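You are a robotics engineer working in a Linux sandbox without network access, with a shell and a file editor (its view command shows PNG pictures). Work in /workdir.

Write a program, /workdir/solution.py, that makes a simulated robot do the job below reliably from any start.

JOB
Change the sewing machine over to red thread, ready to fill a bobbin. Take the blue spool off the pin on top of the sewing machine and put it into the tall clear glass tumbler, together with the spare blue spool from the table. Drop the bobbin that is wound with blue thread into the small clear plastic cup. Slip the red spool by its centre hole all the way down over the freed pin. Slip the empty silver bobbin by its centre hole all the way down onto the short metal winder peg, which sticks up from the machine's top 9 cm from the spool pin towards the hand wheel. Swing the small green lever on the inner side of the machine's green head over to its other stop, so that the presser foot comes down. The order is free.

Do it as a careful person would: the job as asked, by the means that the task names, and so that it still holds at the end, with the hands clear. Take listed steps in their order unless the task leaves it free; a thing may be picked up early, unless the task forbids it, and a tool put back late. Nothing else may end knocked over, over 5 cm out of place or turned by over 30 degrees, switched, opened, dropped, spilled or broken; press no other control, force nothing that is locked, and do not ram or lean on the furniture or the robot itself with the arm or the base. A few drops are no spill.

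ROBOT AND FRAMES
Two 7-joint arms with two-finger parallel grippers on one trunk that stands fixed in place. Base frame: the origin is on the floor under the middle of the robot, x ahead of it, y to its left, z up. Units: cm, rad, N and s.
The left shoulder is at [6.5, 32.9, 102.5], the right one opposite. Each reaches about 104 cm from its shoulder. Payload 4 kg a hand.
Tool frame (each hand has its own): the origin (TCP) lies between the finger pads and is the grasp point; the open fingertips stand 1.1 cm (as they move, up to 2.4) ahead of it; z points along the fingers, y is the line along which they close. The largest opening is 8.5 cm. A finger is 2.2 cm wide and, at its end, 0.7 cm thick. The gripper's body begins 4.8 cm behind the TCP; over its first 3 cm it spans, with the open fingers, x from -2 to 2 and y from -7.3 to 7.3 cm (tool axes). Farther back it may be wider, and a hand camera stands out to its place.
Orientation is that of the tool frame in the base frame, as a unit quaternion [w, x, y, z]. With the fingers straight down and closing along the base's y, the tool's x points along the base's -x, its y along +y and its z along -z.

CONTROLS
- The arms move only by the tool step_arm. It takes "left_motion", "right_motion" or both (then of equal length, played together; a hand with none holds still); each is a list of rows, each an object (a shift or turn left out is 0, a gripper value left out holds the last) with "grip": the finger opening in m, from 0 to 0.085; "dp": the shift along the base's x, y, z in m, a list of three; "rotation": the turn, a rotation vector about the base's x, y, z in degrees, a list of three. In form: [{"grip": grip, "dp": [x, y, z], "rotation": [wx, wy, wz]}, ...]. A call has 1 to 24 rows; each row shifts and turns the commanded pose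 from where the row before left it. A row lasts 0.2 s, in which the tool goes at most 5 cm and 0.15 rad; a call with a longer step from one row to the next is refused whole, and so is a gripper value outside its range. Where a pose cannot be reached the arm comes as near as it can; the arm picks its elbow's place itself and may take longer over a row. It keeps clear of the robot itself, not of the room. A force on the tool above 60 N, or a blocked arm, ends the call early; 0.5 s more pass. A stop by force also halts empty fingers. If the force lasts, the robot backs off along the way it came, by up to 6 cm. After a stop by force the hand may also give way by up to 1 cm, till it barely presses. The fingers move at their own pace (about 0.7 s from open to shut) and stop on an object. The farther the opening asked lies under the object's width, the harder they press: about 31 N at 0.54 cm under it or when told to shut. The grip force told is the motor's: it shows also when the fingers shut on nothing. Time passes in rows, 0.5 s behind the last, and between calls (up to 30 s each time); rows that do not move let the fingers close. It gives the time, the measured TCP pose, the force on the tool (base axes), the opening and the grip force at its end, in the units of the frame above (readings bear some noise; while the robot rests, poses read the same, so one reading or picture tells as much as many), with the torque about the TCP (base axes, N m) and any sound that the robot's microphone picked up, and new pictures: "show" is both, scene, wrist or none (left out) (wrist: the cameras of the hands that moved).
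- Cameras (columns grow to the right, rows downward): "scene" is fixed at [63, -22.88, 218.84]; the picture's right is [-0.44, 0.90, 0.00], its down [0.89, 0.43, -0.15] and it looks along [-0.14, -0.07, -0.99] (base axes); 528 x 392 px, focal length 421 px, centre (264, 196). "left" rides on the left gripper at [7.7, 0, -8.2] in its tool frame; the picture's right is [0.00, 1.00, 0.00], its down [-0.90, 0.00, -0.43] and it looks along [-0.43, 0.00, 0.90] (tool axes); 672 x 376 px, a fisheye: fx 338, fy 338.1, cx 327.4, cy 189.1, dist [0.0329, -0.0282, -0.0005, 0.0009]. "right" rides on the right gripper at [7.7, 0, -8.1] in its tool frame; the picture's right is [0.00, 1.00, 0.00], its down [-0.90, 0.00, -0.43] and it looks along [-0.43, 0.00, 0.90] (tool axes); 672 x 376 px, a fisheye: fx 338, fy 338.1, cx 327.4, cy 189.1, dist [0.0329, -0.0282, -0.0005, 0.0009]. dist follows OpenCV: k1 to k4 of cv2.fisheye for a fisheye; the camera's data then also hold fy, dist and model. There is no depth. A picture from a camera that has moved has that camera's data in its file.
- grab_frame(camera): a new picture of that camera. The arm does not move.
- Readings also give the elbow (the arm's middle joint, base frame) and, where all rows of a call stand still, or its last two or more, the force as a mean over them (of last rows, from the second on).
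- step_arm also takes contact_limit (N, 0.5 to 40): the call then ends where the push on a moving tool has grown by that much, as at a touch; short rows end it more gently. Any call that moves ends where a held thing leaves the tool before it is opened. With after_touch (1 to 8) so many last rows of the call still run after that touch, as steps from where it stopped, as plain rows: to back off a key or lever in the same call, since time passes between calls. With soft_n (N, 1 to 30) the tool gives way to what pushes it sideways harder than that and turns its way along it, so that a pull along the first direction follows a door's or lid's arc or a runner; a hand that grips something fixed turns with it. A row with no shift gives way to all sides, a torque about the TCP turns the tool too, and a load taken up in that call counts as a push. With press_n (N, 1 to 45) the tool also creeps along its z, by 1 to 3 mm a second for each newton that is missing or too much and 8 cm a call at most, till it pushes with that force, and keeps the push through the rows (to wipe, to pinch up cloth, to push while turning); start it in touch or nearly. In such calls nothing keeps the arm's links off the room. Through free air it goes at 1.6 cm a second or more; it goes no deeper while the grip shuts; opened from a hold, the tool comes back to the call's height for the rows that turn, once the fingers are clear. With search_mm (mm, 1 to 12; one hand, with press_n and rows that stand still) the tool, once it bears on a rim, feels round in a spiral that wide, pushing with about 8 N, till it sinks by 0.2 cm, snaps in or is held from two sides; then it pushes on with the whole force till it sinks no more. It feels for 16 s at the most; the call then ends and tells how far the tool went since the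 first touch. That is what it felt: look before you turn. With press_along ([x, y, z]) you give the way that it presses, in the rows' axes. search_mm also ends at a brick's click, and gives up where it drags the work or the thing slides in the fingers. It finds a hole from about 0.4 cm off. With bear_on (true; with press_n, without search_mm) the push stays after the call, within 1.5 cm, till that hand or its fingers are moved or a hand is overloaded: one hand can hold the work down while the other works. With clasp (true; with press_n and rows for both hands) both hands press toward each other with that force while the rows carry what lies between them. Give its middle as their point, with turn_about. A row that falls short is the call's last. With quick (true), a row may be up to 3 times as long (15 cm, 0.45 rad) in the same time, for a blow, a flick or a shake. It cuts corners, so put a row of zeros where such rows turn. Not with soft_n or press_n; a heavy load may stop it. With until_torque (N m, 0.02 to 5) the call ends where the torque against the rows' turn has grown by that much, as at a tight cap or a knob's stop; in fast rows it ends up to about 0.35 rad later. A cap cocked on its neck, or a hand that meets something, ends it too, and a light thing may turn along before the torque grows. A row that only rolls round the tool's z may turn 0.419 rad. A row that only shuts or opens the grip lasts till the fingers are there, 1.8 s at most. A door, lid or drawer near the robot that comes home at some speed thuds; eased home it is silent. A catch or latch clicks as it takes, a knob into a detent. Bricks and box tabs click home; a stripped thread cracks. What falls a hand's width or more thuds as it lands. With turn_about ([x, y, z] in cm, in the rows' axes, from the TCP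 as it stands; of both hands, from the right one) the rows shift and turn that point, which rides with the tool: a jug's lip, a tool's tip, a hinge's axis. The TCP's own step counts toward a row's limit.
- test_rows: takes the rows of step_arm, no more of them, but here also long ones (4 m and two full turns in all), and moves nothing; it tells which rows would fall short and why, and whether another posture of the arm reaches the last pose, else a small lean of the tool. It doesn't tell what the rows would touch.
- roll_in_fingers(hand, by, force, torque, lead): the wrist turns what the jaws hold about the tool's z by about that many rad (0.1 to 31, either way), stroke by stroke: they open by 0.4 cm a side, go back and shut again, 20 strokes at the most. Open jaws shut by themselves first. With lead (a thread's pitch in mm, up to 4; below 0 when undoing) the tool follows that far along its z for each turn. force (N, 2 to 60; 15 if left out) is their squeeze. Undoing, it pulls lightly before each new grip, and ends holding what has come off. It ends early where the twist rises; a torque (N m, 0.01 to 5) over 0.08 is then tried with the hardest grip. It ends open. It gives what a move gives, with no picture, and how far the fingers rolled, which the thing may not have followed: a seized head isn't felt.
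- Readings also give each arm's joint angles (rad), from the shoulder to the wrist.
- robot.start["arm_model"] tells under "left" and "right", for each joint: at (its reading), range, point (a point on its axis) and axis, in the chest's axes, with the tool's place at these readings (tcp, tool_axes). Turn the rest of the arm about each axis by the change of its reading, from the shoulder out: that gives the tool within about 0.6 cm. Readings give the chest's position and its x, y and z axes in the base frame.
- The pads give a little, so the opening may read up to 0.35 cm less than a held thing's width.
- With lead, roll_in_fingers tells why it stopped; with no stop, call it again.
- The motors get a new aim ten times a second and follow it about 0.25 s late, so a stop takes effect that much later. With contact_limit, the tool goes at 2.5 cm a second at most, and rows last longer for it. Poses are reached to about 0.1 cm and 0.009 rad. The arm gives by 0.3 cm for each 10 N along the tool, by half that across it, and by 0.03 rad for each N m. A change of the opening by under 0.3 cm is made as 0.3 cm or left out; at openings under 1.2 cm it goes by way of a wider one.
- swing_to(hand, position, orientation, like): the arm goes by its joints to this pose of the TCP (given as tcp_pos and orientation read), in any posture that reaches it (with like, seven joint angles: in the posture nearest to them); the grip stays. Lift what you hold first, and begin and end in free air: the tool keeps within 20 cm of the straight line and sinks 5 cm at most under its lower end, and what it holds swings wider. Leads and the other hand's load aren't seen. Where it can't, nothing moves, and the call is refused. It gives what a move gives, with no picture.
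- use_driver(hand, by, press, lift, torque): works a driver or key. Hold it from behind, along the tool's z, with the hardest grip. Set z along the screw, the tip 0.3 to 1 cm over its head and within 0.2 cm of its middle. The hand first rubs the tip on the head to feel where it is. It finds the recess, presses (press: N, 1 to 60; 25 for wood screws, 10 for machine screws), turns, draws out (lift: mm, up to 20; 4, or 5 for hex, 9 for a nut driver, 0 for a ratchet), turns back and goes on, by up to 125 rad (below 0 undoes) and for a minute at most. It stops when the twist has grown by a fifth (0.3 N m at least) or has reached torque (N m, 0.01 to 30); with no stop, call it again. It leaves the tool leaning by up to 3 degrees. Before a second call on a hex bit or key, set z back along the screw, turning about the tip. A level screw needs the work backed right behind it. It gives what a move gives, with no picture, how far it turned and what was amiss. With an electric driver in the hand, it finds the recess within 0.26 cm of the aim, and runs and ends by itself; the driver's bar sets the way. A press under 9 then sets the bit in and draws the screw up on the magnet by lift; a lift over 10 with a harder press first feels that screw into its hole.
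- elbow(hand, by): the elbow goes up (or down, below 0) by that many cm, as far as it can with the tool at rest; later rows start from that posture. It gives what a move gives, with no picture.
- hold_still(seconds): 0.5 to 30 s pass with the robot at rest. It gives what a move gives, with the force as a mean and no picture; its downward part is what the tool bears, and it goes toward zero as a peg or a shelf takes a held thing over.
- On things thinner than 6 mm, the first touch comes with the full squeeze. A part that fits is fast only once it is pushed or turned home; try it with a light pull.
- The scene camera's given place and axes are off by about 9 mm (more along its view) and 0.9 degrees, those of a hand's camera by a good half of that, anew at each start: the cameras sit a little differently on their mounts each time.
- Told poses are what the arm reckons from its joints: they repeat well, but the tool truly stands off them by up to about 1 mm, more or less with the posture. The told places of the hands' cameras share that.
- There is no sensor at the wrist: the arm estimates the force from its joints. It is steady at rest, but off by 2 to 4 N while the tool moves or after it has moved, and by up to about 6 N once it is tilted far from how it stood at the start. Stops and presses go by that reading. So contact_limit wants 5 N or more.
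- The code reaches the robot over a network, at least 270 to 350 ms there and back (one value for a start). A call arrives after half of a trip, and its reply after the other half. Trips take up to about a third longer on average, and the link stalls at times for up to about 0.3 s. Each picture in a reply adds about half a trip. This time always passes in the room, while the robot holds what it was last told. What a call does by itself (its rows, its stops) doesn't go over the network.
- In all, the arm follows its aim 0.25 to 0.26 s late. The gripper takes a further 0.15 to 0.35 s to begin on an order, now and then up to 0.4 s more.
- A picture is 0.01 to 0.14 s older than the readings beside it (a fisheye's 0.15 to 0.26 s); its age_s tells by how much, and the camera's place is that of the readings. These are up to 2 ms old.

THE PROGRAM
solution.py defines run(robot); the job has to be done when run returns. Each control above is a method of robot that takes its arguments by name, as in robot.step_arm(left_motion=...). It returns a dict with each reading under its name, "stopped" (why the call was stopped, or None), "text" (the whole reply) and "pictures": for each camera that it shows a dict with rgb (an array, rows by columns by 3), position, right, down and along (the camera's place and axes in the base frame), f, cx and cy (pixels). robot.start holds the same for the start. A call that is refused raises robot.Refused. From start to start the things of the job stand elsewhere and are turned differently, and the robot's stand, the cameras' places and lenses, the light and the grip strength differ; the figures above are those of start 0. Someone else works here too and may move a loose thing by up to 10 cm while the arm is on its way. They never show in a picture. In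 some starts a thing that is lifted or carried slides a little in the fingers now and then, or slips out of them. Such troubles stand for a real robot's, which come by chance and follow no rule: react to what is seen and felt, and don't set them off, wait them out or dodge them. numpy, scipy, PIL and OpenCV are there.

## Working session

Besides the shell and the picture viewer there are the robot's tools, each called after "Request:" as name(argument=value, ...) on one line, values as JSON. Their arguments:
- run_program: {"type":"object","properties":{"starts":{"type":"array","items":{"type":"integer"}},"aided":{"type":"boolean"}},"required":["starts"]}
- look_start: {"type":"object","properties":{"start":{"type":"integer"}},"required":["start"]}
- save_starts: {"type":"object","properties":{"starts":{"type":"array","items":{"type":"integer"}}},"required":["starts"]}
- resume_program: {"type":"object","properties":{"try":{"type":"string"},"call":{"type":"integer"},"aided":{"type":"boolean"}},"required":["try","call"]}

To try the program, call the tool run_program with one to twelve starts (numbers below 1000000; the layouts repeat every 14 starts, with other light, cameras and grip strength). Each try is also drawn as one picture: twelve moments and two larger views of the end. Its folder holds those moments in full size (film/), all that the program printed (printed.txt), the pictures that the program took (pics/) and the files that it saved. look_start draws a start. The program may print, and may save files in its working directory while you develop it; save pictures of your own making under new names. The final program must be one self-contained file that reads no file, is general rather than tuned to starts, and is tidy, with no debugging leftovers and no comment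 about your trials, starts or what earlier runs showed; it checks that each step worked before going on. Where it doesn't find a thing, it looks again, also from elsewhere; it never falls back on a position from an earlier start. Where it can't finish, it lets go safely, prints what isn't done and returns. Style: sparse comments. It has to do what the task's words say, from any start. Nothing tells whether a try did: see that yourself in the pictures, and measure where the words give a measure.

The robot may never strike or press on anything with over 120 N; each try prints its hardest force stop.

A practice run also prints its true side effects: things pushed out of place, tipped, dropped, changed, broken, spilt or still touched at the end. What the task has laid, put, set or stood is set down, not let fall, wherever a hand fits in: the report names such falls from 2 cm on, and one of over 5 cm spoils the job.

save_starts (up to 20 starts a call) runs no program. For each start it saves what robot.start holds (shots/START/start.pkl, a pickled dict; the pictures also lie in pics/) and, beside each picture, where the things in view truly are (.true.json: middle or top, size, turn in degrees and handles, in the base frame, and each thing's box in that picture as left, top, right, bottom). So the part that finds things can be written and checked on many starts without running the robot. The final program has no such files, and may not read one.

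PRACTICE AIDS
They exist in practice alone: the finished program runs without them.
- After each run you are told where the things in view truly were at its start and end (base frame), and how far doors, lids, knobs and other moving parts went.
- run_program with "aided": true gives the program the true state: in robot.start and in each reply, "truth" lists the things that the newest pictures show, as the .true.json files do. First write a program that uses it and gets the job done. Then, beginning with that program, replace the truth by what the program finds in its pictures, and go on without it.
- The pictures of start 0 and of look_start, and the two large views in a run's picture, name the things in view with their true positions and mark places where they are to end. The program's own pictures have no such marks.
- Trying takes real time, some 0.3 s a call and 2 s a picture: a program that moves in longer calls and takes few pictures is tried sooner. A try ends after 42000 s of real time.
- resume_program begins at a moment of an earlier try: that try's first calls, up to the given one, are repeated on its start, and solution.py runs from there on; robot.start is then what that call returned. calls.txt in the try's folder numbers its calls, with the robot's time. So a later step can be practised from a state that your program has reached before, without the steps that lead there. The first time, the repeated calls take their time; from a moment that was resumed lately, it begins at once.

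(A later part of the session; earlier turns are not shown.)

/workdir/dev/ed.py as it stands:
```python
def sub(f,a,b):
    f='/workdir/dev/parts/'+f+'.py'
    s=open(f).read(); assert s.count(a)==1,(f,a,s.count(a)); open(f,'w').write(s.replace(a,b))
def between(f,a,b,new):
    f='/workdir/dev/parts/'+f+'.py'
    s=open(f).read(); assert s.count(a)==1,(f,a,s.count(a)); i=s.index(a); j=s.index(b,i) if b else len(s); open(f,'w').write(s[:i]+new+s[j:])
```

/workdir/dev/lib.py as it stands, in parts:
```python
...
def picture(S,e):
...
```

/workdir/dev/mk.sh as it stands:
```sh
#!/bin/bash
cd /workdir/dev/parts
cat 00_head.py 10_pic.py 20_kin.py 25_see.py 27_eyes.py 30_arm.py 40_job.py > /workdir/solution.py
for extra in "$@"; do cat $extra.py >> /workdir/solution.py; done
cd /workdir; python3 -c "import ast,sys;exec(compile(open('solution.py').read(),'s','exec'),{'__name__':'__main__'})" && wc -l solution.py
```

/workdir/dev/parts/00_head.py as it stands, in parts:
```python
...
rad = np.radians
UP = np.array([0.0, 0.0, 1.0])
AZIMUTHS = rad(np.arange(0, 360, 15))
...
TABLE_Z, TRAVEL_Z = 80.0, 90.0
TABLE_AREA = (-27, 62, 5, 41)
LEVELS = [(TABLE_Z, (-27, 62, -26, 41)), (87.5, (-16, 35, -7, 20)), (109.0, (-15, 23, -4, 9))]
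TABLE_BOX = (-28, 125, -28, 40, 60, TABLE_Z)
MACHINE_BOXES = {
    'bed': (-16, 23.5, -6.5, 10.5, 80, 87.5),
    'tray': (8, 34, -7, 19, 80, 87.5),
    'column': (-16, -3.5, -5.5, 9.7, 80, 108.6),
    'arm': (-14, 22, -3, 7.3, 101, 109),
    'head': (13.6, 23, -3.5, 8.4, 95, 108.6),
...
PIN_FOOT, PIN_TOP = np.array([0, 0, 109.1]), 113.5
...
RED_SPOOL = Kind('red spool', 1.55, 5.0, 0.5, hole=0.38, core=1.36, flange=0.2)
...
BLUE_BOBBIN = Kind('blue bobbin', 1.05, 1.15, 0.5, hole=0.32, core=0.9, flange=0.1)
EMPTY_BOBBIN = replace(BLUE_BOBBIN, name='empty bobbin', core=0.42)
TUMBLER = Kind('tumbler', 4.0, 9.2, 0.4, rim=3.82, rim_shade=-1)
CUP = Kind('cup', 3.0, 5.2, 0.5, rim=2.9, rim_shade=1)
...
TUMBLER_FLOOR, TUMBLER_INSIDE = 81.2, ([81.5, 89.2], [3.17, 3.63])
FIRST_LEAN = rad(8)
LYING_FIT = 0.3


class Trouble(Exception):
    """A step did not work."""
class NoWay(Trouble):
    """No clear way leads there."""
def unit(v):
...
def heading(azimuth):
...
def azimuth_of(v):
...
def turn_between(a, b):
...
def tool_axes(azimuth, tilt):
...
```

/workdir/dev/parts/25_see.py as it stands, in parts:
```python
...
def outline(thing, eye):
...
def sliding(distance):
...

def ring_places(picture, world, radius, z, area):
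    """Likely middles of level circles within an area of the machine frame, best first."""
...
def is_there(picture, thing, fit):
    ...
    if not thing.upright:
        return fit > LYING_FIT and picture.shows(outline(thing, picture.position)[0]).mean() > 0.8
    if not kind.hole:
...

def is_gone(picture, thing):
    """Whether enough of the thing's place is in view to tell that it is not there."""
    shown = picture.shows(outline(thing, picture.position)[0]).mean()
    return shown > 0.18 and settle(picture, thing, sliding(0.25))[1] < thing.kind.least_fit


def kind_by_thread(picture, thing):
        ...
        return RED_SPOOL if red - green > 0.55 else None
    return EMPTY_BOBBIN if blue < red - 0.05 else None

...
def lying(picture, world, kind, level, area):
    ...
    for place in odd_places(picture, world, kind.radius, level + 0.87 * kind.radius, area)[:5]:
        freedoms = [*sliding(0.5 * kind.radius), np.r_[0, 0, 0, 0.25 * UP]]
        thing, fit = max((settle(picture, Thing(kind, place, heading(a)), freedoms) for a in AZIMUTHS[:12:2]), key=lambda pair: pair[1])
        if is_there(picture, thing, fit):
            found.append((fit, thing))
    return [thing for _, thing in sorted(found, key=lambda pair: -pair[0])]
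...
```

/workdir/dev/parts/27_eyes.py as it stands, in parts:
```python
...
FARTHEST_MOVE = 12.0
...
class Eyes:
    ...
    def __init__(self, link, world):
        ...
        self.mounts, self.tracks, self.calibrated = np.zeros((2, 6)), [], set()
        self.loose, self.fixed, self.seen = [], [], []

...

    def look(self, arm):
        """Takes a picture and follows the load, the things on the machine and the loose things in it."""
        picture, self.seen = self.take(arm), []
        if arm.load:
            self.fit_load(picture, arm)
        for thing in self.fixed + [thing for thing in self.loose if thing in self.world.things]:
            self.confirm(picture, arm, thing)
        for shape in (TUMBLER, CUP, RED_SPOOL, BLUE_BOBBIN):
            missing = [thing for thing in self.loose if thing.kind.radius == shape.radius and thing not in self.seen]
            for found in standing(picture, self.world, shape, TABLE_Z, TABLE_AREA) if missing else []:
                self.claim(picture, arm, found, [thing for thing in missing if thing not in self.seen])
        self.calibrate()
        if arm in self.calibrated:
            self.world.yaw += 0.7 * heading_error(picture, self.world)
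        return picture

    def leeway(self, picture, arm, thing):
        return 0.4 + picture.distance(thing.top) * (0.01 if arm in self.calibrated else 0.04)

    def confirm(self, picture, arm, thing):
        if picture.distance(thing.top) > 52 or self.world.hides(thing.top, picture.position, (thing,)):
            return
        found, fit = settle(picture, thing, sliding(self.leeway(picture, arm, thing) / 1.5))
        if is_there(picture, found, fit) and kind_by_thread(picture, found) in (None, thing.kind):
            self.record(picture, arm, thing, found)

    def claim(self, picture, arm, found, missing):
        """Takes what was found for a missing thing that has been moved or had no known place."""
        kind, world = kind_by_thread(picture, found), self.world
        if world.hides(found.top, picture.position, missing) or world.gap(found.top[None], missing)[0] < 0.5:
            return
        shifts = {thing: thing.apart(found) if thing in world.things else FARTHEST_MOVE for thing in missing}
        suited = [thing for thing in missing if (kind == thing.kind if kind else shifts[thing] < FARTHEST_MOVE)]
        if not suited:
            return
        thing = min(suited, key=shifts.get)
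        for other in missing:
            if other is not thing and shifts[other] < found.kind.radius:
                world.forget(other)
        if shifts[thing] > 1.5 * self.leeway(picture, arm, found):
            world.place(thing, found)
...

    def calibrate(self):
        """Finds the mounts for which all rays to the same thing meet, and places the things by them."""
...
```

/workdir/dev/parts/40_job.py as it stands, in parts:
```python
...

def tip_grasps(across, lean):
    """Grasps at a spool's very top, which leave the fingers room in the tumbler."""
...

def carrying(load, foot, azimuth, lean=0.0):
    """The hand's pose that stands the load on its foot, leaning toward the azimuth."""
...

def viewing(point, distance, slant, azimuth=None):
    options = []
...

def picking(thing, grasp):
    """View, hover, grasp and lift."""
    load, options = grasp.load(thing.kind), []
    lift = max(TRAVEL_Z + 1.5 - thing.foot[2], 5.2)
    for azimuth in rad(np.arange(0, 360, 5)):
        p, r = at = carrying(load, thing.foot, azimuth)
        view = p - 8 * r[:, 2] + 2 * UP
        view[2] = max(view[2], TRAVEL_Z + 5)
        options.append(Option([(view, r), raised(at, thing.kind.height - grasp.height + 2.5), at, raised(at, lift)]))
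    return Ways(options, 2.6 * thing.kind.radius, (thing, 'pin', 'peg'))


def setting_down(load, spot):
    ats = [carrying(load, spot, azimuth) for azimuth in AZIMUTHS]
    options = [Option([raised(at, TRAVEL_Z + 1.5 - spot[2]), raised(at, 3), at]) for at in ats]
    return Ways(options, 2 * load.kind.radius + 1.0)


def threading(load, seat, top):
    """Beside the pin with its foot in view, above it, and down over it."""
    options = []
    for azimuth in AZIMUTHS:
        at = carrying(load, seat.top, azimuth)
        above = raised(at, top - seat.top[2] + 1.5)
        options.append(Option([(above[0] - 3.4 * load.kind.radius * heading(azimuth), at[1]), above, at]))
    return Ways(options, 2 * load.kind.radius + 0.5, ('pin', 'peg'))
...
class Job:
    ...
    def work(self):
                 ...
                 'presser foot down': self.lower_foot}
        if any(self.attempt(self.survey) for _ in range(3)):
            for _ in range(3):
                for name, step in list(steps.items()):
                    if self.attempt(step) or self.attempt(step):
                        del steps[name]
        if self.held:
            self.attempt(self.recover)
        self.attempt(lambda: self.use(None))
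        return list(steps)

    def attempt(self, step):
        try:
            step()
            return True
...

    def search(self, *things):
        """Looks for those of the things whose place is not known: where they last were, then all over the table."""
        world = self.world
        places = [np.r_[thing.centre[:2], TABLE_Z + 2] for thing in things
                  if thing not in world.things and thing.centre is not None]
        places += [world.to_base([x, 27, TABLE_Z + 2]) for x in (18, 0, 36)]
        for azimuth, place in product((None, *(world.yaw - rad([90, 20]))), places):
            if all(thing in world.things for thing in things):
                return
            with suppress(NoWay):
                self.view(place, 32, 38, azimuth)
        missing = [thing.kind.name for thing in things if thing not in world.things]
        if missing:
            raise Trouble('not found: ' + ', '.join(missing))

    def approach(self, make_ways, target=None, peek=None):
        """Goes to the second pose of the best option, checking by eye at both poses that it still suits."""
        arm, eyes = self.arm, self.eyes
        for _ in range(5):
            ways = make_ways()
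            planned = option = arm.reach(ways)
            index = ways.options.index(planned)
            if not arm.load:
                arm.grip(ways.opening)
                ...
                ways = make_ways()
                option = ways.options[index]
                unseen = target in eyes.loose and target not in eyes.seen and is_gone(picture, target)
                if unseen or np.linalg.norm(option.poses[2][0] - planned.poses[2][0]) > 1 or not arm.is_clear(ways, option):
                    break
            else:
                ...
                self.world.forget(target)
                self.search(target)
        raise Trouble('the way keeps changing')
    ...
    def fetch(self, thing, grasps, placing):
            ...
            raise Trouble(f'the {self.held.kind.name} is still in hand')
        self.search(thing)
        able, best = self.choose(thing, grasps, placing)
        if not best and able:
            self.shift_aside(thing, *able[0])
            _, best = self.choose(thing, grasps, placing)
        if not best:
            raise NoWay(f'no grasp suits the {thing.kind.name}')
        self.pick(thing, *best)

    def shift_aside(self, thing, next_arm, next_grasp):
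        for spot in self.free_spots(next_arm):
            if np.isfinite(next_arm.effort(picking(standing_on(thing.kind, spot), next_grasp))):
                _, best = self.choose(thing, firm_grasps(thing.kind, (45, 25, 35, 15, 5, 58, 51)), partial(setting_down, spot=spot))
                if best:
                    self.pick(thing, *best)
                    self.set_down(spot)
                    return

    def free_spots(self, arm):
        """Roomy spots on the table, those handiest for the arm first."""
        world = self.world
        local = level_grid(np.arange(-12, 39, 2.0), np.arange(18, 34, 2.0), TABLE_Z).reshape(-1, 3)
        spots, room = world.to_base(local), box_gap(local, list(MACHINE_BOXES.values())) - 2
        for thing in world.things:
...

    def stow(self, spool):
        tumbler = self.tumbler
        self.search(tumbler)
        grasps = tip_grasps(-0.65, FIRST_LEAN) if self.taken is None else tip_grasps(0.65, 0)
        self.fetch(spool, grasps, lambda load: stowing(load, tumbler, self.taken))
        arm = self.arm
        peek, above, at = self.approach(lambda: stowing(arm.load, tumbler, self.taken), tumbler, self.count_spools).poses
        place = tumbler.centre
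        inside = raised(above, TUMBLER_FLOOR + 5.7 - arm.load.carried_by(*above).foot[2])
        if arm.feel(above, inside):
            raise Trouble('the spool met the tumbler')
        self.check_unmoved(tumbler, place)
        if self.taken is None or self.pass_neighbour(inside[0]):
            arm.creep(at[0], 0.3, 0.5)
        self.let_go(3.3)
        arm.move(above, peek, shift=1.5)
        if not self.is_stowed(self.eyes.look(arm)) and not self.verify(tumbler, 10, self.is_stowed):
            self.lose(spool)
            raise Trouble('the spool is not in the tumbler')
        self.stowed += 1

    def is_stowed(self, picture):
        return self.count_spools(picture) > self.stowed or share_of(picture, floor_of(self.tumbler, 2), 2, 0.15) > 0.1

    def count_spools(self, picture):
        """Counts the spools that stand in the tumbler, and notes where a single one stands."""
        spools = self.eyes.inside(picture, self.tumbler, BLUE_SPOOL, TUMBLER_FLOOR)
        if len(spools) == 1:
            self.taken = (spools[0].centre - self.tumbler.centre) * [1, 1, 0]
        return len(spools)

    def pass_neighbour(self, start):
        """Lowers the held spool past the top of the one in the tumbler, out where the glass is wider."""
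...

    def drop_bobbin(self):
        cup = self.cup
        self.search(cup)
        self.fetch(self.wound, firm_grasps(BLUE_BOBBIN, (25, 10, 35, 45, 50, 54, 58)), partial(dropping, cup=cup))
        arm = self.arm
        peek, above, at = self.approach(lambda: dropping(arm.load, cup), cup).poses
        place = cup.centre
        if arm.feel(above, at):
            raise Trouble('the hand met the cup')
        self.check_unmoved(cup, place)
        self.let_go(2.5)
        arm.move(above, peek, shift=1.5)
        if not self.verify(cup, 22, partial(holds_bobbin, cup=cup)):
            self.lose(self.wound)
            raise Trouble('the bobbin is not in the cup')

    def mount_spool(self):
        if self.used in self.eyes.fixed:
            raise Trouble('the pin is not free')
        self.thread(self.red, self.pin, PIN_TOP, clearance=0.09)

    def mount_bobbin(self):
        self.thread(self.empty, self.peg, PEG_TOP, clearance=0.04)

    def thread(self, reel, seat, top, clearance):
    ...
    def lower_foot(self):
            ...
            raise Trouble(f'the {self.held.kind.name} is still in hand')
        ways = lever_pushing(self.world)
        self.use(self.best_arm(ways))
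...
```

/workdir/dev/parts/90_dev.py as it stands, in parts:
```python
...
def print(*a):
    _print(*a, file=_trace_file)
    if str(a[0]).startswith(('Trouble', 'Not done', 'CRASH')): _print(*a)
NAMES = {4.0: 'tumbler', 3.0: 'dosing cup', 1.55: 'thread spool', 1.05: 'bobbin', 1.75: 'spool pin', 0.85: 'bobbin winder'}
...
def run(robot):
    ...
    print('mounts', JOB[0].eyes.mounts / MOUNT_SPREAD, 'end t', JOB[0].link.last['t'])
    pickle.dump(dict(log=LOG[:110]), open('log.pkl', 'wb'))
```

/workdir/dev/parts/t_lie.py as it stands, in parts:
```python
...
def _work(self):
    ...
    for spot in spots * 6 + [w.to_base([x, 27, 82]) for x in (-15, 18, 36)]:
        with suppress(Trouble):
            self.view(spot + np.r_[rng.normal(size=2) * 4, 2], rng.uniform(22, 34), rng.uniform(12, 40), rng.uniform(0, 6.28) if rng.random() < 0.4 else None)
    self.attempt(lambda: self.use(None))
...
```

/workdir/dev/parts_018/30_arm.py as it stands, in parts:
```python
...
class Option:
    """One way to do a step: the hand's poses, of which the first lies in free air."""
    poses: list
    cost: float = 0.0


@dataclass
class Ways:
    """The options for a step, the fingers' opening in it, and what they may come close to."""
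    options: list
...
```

View /workdir/dev/z.png

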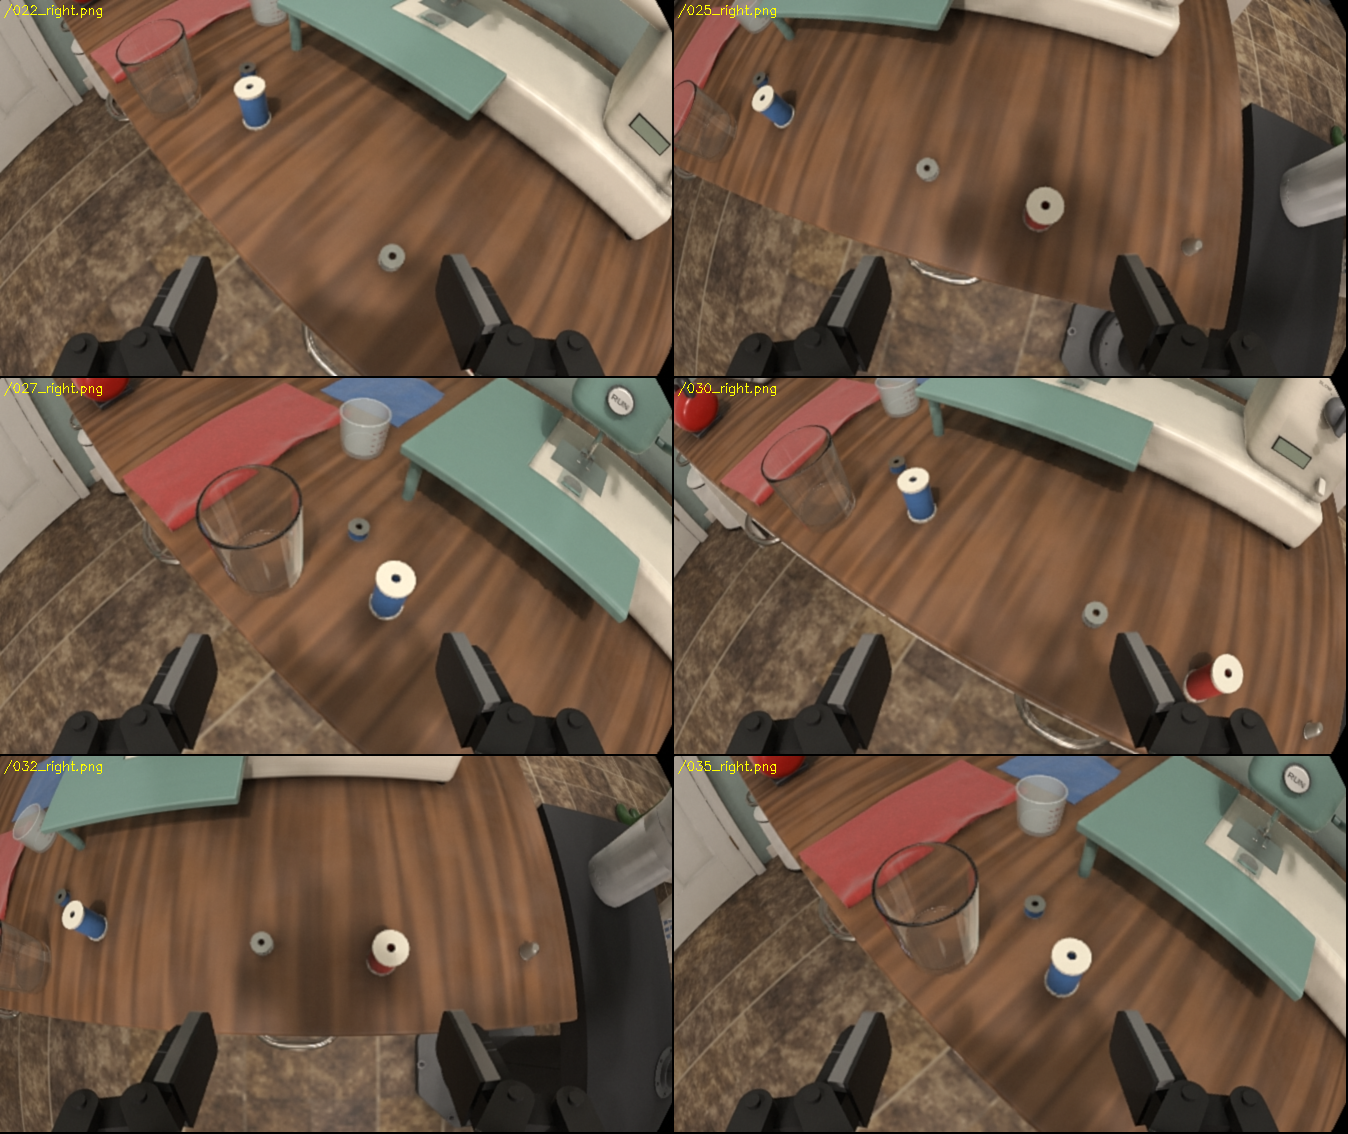

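```bash
cd /workdir/dev; cat > e4.py <<'E'
from ed import *
sub('00_head',"LYING_FIT = 0.3\n","")
sub('25_see',"return fit > LYING_FIT and picture.shows(outline(thing, picture.position)[0]).mean() > 0.8",
 "return fit > 0.57 and picture.shows(outline(thing, picture.position)[0]).mean() > 0.7")
sub('25_see',"return EMPTY_BOBBIN if blue < red - 0.05 else None","return EMPTY_BOBBIN if thing.upright and blue < red + 0.02 - 0.07 * (thing.centre[2] < TABLE_Z + 2) else None")
sub('25_see',"""        freedoms = [*sliding(0.5 * kind.radius), np.r_[0, 0, 0, 0.25 * UP]]
        thing, fit = max((settle(picture, Thing(kind, place, heading(a)), freedoms) for a in AZIMUTHS[:12:2]), key=lambda pair: pair[1])
        if is_there(picture, thing, fit):
""","""        fits = [settle(picture, Thing(kind, place, heading(a)), rolling(0.5 * kind.radius)) for a in AZIMUTHS[:12:2]]
        thing, fit = max(fits, key=lambda pair: pair[1])
        if is_there(picture, thing, fit) and kind_by_thread(picture, thing):
""")
sub('25_see',"def ring_places(",'''def rolling(distance):
    return [*sliding(distance), np.r_[0, 0, 0, 0.25 * UP]]


def ring_places(''')
sub('25_see',"""def is_gone(picture, thing):
    \"\"\"Whether enough of the thing's place is in view to tell that it is not there.\"\"\"
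    shown = picture.shows(outline(thing, picture.position)[0]).mean()
    return shown > 0.18 and settle(picture, thing, sliding(0.25))[1] < thing.kind.least_fit
""","""def fits_in_place(picture, thing):
    return settle(picture, thing, sliding(0.25))[1] >= thing.kind.least_fit


def is_gone(picture, thing):
    \"\"\"Whether enough of the thing's place is in view to tell that it is not there.\"\"\"
    return picture.shows(outline(thing, picture.position)[0]).mean() > 0.18 and not fits_in_place(picture, thing)
""")
sub('27_eyes',"self.loose, self.fixed, self.seen = [], [], []","self.loose, self.fixed, self.seen, self.unnamed = [], [], [], []")
between('27_eyes',"    def look(self, arm):","    def calibrate(self):",'''    def look(self, arm):
        """Takes a picture and follows the load, the things on the machine and the loose things in it."""
        picture, world, self.seen, self.unnamed = self.take(arm), self.world, [], []
        if arm.load:
            self.fit_load(picture, arm)
        for thing in self.fixed + [thing for thing in self.loose if thing in world.things]:
            self.confirm(picture, arm, thing)
        for shape in (TUMBLER, CUP, RED_SPOOL, BLUE_BOBBIN):
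            missing = [thing for thing in self.loose if thing.kind.radius == shape.radius and thing not in self.seen]
            for found in standing(picture, world, shape, TABLE_Z, TABLE_AREA) if missing else []:
                self.claim(picture, arm, found, [thing for thing in missing if thing not in self.seen])
        for thing, finder, (level, area) in product(self.loose, (standing, lying), LEVELS):
            if thing.kind.hole and thing.centre is not None and thing not in world.things:
                for found in finder(picture, world, thing.kind, level, area):
                    self.claim(picture, arm, found, [thing] * (thing not in self.seen))
        self.calibrate()
        if arm in self.calibrated:
            world.yaw += 0.7 * heading_error(picture, world)
        return picture

    def leeway(self, picture, arm, thing):
        return 0.4 + picture.distance(thing.top) * (0.01 if arm in self.calibrated else 0.04)

    def confirm(self, picture, arm, thing):
        if picture.distance(thing.top) > 52 or self.world.hides(thing.top, picture.position, (thing,)):
            return
        freedoms = sliding if thing.upright else rolling
        found, fit = settle(picture, thing, freedoms(self.leeway(picture, arm, thing) / 1.5))
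        if is_there(picture, found, fit) and kind_by_thread(picture, found) in (None, thing.kind):
            self.record(picture, arm, thing, found)

    def claim(self, picture, arm, found, missing):
        """Takes what was found for a missing thing that has been moved or had no known place."""
        kind, world = kind_by_thread(picture, found), self.world
        through = found.top + [[0], [2]] * unit(found.top - picture.position)
        known = [thing for thing in world.things if thing not in missing]
        if world.hides(found.top, picture.position, missing) or any(thing.gap(through).min() < 0.5 for thing in known):
            return
        shifts = {thing: thing.apart(found) if thing in world.things else FARTHEST_MOVE for thing in missing}
        suited = [thing for thing in missing if (kind == thing.kind if kind else shifts[thing] < FARTHEST_MOVE)]
        if not suited:
            self.unnamed += [found] * (kind is None)
            return
        thing = min(suited, key=shifts.get)
        if shifts[thing] > 1.5 * self.leeway(picture, arm, found) or not thing.upright:
            if thing in world.things and thing.kind.rim and fits_in_place(picture, thing):
                return
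            world.place(thing, found)
        for other in missing:
            if other is not thing and shifts[other] < found.kind.radius:
                world.forget(other)
        self.record(picture, arm, thing, found)

    def record(self, picture, arm, thing, found):
        self.seen.append(thing)
        if not found.upright:
            self.world.place(thing, found)
            return
        if not thing.track:
            self.tracks.append(thing.track)
        ray = unit(found.top - picture.position) @ picture.axes
        thing.track.append(Sighting(arm.index, *picture.told, ray, found.top[2]))

''')
sub('40_job',"def tip_grasps(",'''def side_grasps(kind):
    """Grasps of a lying reel, from which it can be stood up."""
    if kind.height == RED_SPOOL.height:
        return [Grasp(rad(tilt), 0, 0.6, 3.9, 0.1 * (tilt - 68)) for tilt in (68, 78, 88)]
    return [Grasp(rad(tilt), 0, 0.5, kind.height / 2) for tilt in (80, 90)]


def tip_grasps(''')
between('40_job',"def carrying(","def viewing(",'''def pitch_of(load):
    """The tilt of the fingers at which the load is upright."""
    return np.arctan2(load.axis[0], -load.axis[2])


def carrying(load, foot, azimuth, lean=0.0):
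    """The hand's pose that stands the load on its foot, leaning toward the azimuth."""
    r = tool_axes(azimuth, pitch_of(load) - lean)
    return foot - r @ load.foot, r


''')
between('40_job',"def picking(","def threading(",'''def picking(thing, grasp):
    """View, hover, grasp and lift."""
    load, options = grasp.load(thing.kind), []
    if thing.upright:
        ats = [carrying(load, thing.foot, azimuth) for azimuth in rad(np.arange(0, 360, 5))]
    else:
        ats = [carrying(load, end, azimuth_of(thing.centre - end), np.pi / 2) for end in (thing.foot, thing.top)]
    hover, lift = thing.kind.height - grasp.height + 2.5, max(TRAVEL_Z + 1.5 - thing.foot[2], 5.2)
    for at in ats:
        view = at[0] - 8 * at[1][:, 2] + 2 * UP
        view[2] = max(view[2], TRAVEL_Z + 5)
        options.append(Option([(view, at[1]), raised(at, hover), at, raised(at, lift)]))
    return Ways(options, 2.6 * thing.kind.radius, (thing, 'pin', 'peg'))


def setting_down(load, spot):
    """Upright, or as nearly so as the hand's body lets it."""
    kind = load.kind
    lean = max(pitch_of(load) - rad(72 if kind.height > 2 * kind.radius else 60), 0)
    ats = [carrying(load, spot + 1.5 * kind.radius * np.sin(lean) * UP, azimuth, lean) for azimuth in AZIMUTHS]
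    options = [Option([raised(at, TRAVEL_Z + 1.5 - spot[2]), raised(at, 3), at]) for at in ats]
    return Ways(options, 2 * kind.radius + 1.0)


''')
between('40_job',"    def search(self, *things):","    def approach(",'''    def search(self, *things):
        """Looks for those of the things whose place is not known: where they last were, then all over."""
        world = self.world

        def missing():
            return [thing for thing in things if thing not in world.things]
        places = [[x, 27, TABLE_Z + 2] for x in (18, 0, 36)]
        for thing in missing():
            if thing.centre is not None:
                x, y, _ = last = world.to_machine(thing.centre)
                under = [box[5] for box in MACHINE_BOXES.values() if box[5] < last[2] and box_gap(np.r_[x, y, box[5]], [box]) < 2]
                places = [[x, y, max(under, default=TABLE_Z) + 2], *places, *OUT_OF_THE_WAY]
        for azimuth, place in product((None, *(world.yaw - rad([90, 20]))), places):
            with suppress(NoWay):
                if missing():
                    self.view(world.to_base(place), 32, 38, azimuth)
                for found in self.eyes.unnamed[:2]:
                    if any(thing.kind.radius == found.kind.radius for thing in missing()):
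                        self.view(found.centre, 26, 52)
        if missing():
            raise Trouble('not found: ' + ', '.join(thing.kind.name for thing in missing()))

''')
sub('00_head',"TABLE_BOX = ","OUT_OF_THE_WAY = [(-16, 20, 82), (6, 10, 89), (4, 2, 111), (42, 6, 82), (4, -16, 82)]\nTABLE_BOX = ")
sub('40_job',"""                option = ways.options[index]
                unseen = target in eyes.loose and target not in eyes.seen and is_gone(picture, target)
                if unseen or np.linalg.norm(option.poses[2][0] - planned.poses[2][0]) > 1 or not arm.is_clear(ways, option):
""","""                option = min(ways.options, key=planned.change_to)
                unseen = target in eyes.loose and target not in eyes.seen and is_gone(picture, target)
                if unseen or planned.change_to(option) > 1 or not arm.is_clear(ways, option):
""")
sub('40_job',"""            index = ways.options.index(planned)
""","")
sub('30_arm',"""    poses: list
    cost: float = 0.0
""","""    poses: list
    cost: float = 0.0

    def change_to(self, other):
        (p0, r0), (p1, r1) = self.poses[2], other.poses[2]
        return np.hypot(np.linalg.norm(p1 - p0), 4 * np.linalg.norm(turn_between(r0, r1)))
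""")
between('40_job',"        self.search(thing)\n        able, best","    def free_spots(",'''        self.search(thing)
        if not thing.upright:
            self.shift_aside(thing, side_grasps(thing.kind), self.free_spots(self.arm))
        able, best = self.choose(thing, grasps, placing)
        if able and not best:
            arm, grasp = able[0]
            spots = (spot for spot in self.free_spots(arm) if np.isfinite(arm.effort(picking(standing_on(thing.kind, spot), grasp))))
            self.shift_aside(thing, firm_grasps(thing.kind, (45, 25, 35, 15, 5, 58, 51)), spots)
            _, best = self.choose(thing, grasps, placing)
        if not best:
            raise NoWay(f'no grasp suits the {thing.kind.name}')
        self.pick(thing, *best)

    def shift_aside(self, thing, grasps, spots):
        for spot in spots:
            _, best = self.choose(thing, grasps, partial(setting_down, spot=spot))
            if best:
                self.pick(thing, *best)
                self.set_down(spot)
                return
        raise NoWay(f'no grasp suits the {thing.kind.name}')

''')
E
python3 e4.py; python3 d8.py '020_start14' 1; grep -n "is_clear\|def approach" -A0 parts/40_job.py
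```

```text
18 6.511891841888428 2
290:    def approach(self, make_ways, target=None, peek=None):
--
307:                if unseen or planned.change_to(option) > 1 or not arm.is_clear(ways, option):
```

View /workdir/dev/z.png

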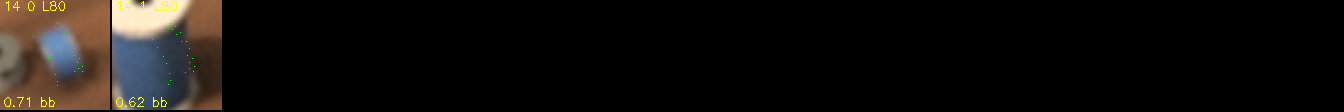

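```bash
cd /workdir/dev; cat > e5.py <<'E'
from ed import *
sub('25_see',"    return EMPTY_BOBBIN if thing.upright and blue < red + 0.02 - 0.07 * (thing.centre[2] < TABLE_Z + 2) else None",
"""    on_wood = thing.foot[2] < TABLE_Z + 1
    return EMPTY_BOBBIN if thing.upright and blue - red < (-0.05 if on_wood else 0.05) else None""")
between('40_job',"    def search(self, *things):","    def approach(",'''    def search(self, *things):
        """Looks for those of the things whose place is not known, and tells whether all are known then."""
        world = self.world

        def missing():
            return [thing for thing in things if thing not in world.things]
        places = [[x, 27, TABLE_Z + 2] for x in (18, 0, 36)]
        for thing in missing():
            if thing.centre is not None:
                x, y, z = world.to_machine(thing.centre)
                under = [box[5] for box in MACHINE_BOXES.values() if box[5] < z and box_gap(np.r_[x, y, box[5]], [box]) < 2]
                places = [[x, y, max(under, default=TABLE_Z) + 2], *places, *OUT_OF_THE_WAY]
        for azimuth, place in product((None, *(world.yaw - rad([90, 20]))), places):
            with suppress(NoWay):
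                if missing():
                    self.view(world.to_base(place), 32, 38, azimuth)
                for found in self.eyes.unnamed[:2]:
                    if any(thing.kind.radius == found.kind.radius for thing in missing()):
                        self.view(found.centre, 26, 52)
        return not missing()

    def locate(self, thing):
        if not self.search(thing):
            raise Trouble(f'the {thing.kind.name} is not to be found')

''')
sub('40_job',"""        with suppress(Trouble):
            self.search(*eyes.loose)""","""        with suppress(Trouble):
            self.search(*eyes.loose)""")
sub('40_job',"                self.search(target)","                self.locate(target)")
sub('40_job',"""        self.search(thing)
        if not thing.upright:""","""        self.locate(thing)
        if not thing.upright:""")
between('40_job',"    def stow(self, spool):","    def count_spools(",'''    def stow(self, spool):
        self.locate(self.tumbler)
        if self.search(spool):
            self.lower_spool(spool)
        if not self.is_stowed(self.eyes.look(self.arm)) and not self.verify(self.tumbler, 10, self.is_stowed):
            self.lose(spool)
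            raise Trouble('the spool is not in the tumbler')
        self.eyes.ignore(spool)
        self.stowed += 1

    def lower_spool(self, spool):
        tumbler = self.tumbler
        grasps = tip_grasps(-0.65, FIRST_LEAN) if self.taken is None else tip_grasps(0.65, 0)
        self.fetch(spool, grasps, lambda load: stowing(load, tumbler, self.taken))
        arm = self.arm
        peek, above, at = self.approach(lambda: stowing(arm.load, tumbler, self.taken), tumbler, self.count_spools).poses
        place = tumbler.centre
        inside = raised(above, TUMBLER_FLOOR + 5.7 - arm.load.carried_by(*above).foot[2])
        if arm.feel(above, inside):
            raise Trouble('the spool met the tumbler')
        self.check_unmoved(tumbler, place)
        if self.taken is None or self.pass_neighbour(inside[0]):
            arm.creep(at[0], 0.3, 0.5)
        self.let_go(3.3)
        arm.move(above, peek, shift=1.5)

    def is_stowed(self, picture):
        """Whether one more spool stands in the tumbler, or else shows its thread there."""
        count = self.count_spools(picture)
        return count > self.stowed if count else share_of(picture, floor_of(self.tumbler, 2), 2, 0.15) > 0.1

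''')
between('40_job',"    def drop_bobbin(self):","    def mount_bobbin(",'''    def drop_bobbin(self):
        cup, bobbin = self.cup, self.wound
        self.locate(cup)
        if self.search(bobbin):
            self.fetch(bobbin, firm_grasps(BLUE_BOBBIN, (25, 10, 35, 45, 50, 54, 58)), partial(dropping, cup=cup))
            arm = self.arm
            peek, above, at = self.approach(lambda: dropping(arm.load, cup), cup).poses
            place = cup.centre
            if arm.feel(above, at):
                raise Trouble('the hand met the cup')
            self.check_unmoved(cup, place)
            self.let_go(2.5)
            arm.move(above, peek, shift=1.5)
        if not self.verify(cup, 22, partial(holds_bobbin, cup=cup)):
            self.lose(bobbin)
            raise Trouble('the bobbin is not in the cup')
        self.eyes.ignore(bobbin)

    def mount_spool(self):
        if np.linalg.norm((self.used.centre - self.pin.centre)[:2]) < 1.5:
            raise Trouble('the pin is not free')
        self.thread(self.red, self.pin, PIN_TOP, clearance=0.09)

''')
sub('40_job',"""    def attempt(self, step):
        try:
            step()""","""    def attempt(self, step):
        try:
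            step()""")
sub('40_job',"""        if self.held:
            raise Trouble(f'the {self.held.kind.name} is still in hand')
        self.locate(thing)""","""        self.locate(thing)""")
sub('40_job',"""        if self.held:
            raise Trouble(f'the {self.held.kind.name} is still in hand')
        ways = lever_pushing""","""        ways = lever_pushing""")
between('40_job',"        if any(self.attempt(self.survey) for _ in range(3)):","    def attempt(",'''        if any(self.attempt(self.survey) for _ in range(3)):
            for _, name, _ in product(range(3), list(steps), range(2)):
                if name in steps and not self.held and self.attempt(steps[name]):
                    del steps[name]
        self.attempt(lambda: self.use(None))
        return list(steps)

''')
sub('40_job',"""        for _ in range(3):
            with suppress(Trouble):
                self.recover()
                break
""","""        for _ in range(5):
            with suppress(Trouble):
                self.recover()
                break
""")
E
python3 e5.py
cat > parts/t_slip.py <<'E'

_SLIP = dict(left=None, done=set(), rng=None)
_pick0 = Job.pick
def _pick(self, thing, arm, grasp):
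    if _SLIP['rng'] is None: _SLIP['rng'] = np.random.default_rng(int(abs(self.world.origin[0]) * 1e4))
    rng = _SLIP['rng']; _SLIP['left'] = None
    if thing not in _SLIP['done'] and rng.random() < 0.75: _SLIP['left'] = int(rng.integers(3, 14))
    _SLIP['done'].add(thing)
    return _pick0(self, thing, arm, grasp)
Job.pick = _pick
_play0 = Arm.play
def _play(self, rows, **limits):
    n = _SLIP['left']
    if self.load and n is not None and not limits:
        if n < len(rows) and n < 22:
            _SLIP['left'] = None
            rows = [dict(r) for r in rows[:n + 2]]; rows[max(n - 1, 0)]['grip'] = (self.opening + 0.9) / 100
            self.link.call('step_arm', **{f'{self.side}_motion': rows}); self.grip(0); self.aim = self.pose
            print('EMULATED SLIP', self.load.kind.name, self.world.to_machine(self.pose[0]), 'op', self.opening)
            return _play0(self, [])
        _SLIP['left'] = max(n - len(rows), 1)
    return _play0(self, rows, **limits)
Arm.play = _play
E
sed -i "s/startswith(('Trouble', 'Not done', 'CRASH'))/startswith(('Not done', 'CRASH'))/; s/LOG\[:110\]/LOG[:130]/" parts/90_dev.py
sed -i 's/"Trouble\\|Not done/"EMULATED\\|Trouble\\|Not done/' rep.sh; cat rep.sh | tail -1 | cut -c1-260
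./mk.sh 90_dev t_slip; python3 c4.py 2>&1 | tail -16
```

```text
for d in $(ls -d /workdir/runs/$1_start* | sort -V); do echo "== $(basename $d) $(grep -o 'end t.*' $d/trace.txt) taps $(grep -c ' tap ' $d/trace.txt)"; grep -n "EMULATED\|Trouble\|Not done\|MOVED\|STOPPED\|CRASH\|REFUSED\|SOUND\|^lose\|^shift_aside\|Error" $d
1863 solution.py
0 ['r36', 'r35', 'r45', 'r45', 'r45', 'lr'] 2s
1 ['r20', 'r35', 'r45', 'r45', 'r51', 'lr'] 4s
2 ['r10', 'r28', 'r45', 'r30', 'r25', 'lr'] 4s
3 ['r10', 'r21', 'r45', 'r45', 'r10', 'r'] 3s
4 ['r10', 'r21', 'r45', 'r45', 'r35', 'lr'] 3s
5 ['r20', 'r28', 'r45', 'r45', 'shift(r15>r)', 'lr'] 5s
6 ['l20', 'l44', 'l45', 'l45', 'l25', 'lr'] 3s
7 ['l10', 'l21', 'l45', 'l45', 'l25', 'l'] 3s
8 ['r10', 'r21', 'r45', 'r30', 'r25', 'r'] 3s
9 ['r20', 'r21', 'r45', 'r30', 'r45', 'lr'] 4s
10 ['l20', 'r35', 'r45', 'r45', 'l58', 'lr'] 4s
11 ['l20', 'l44', 'l45', 'l45', 'l25', 'lr'] 3s
12 ['r20', 'r21', 'r45', 'r45', 'r25', 'lr'] 3s
13 ['l29', 'r44', 'r45', 'r45', 'l45', 'lr'] 3s
```

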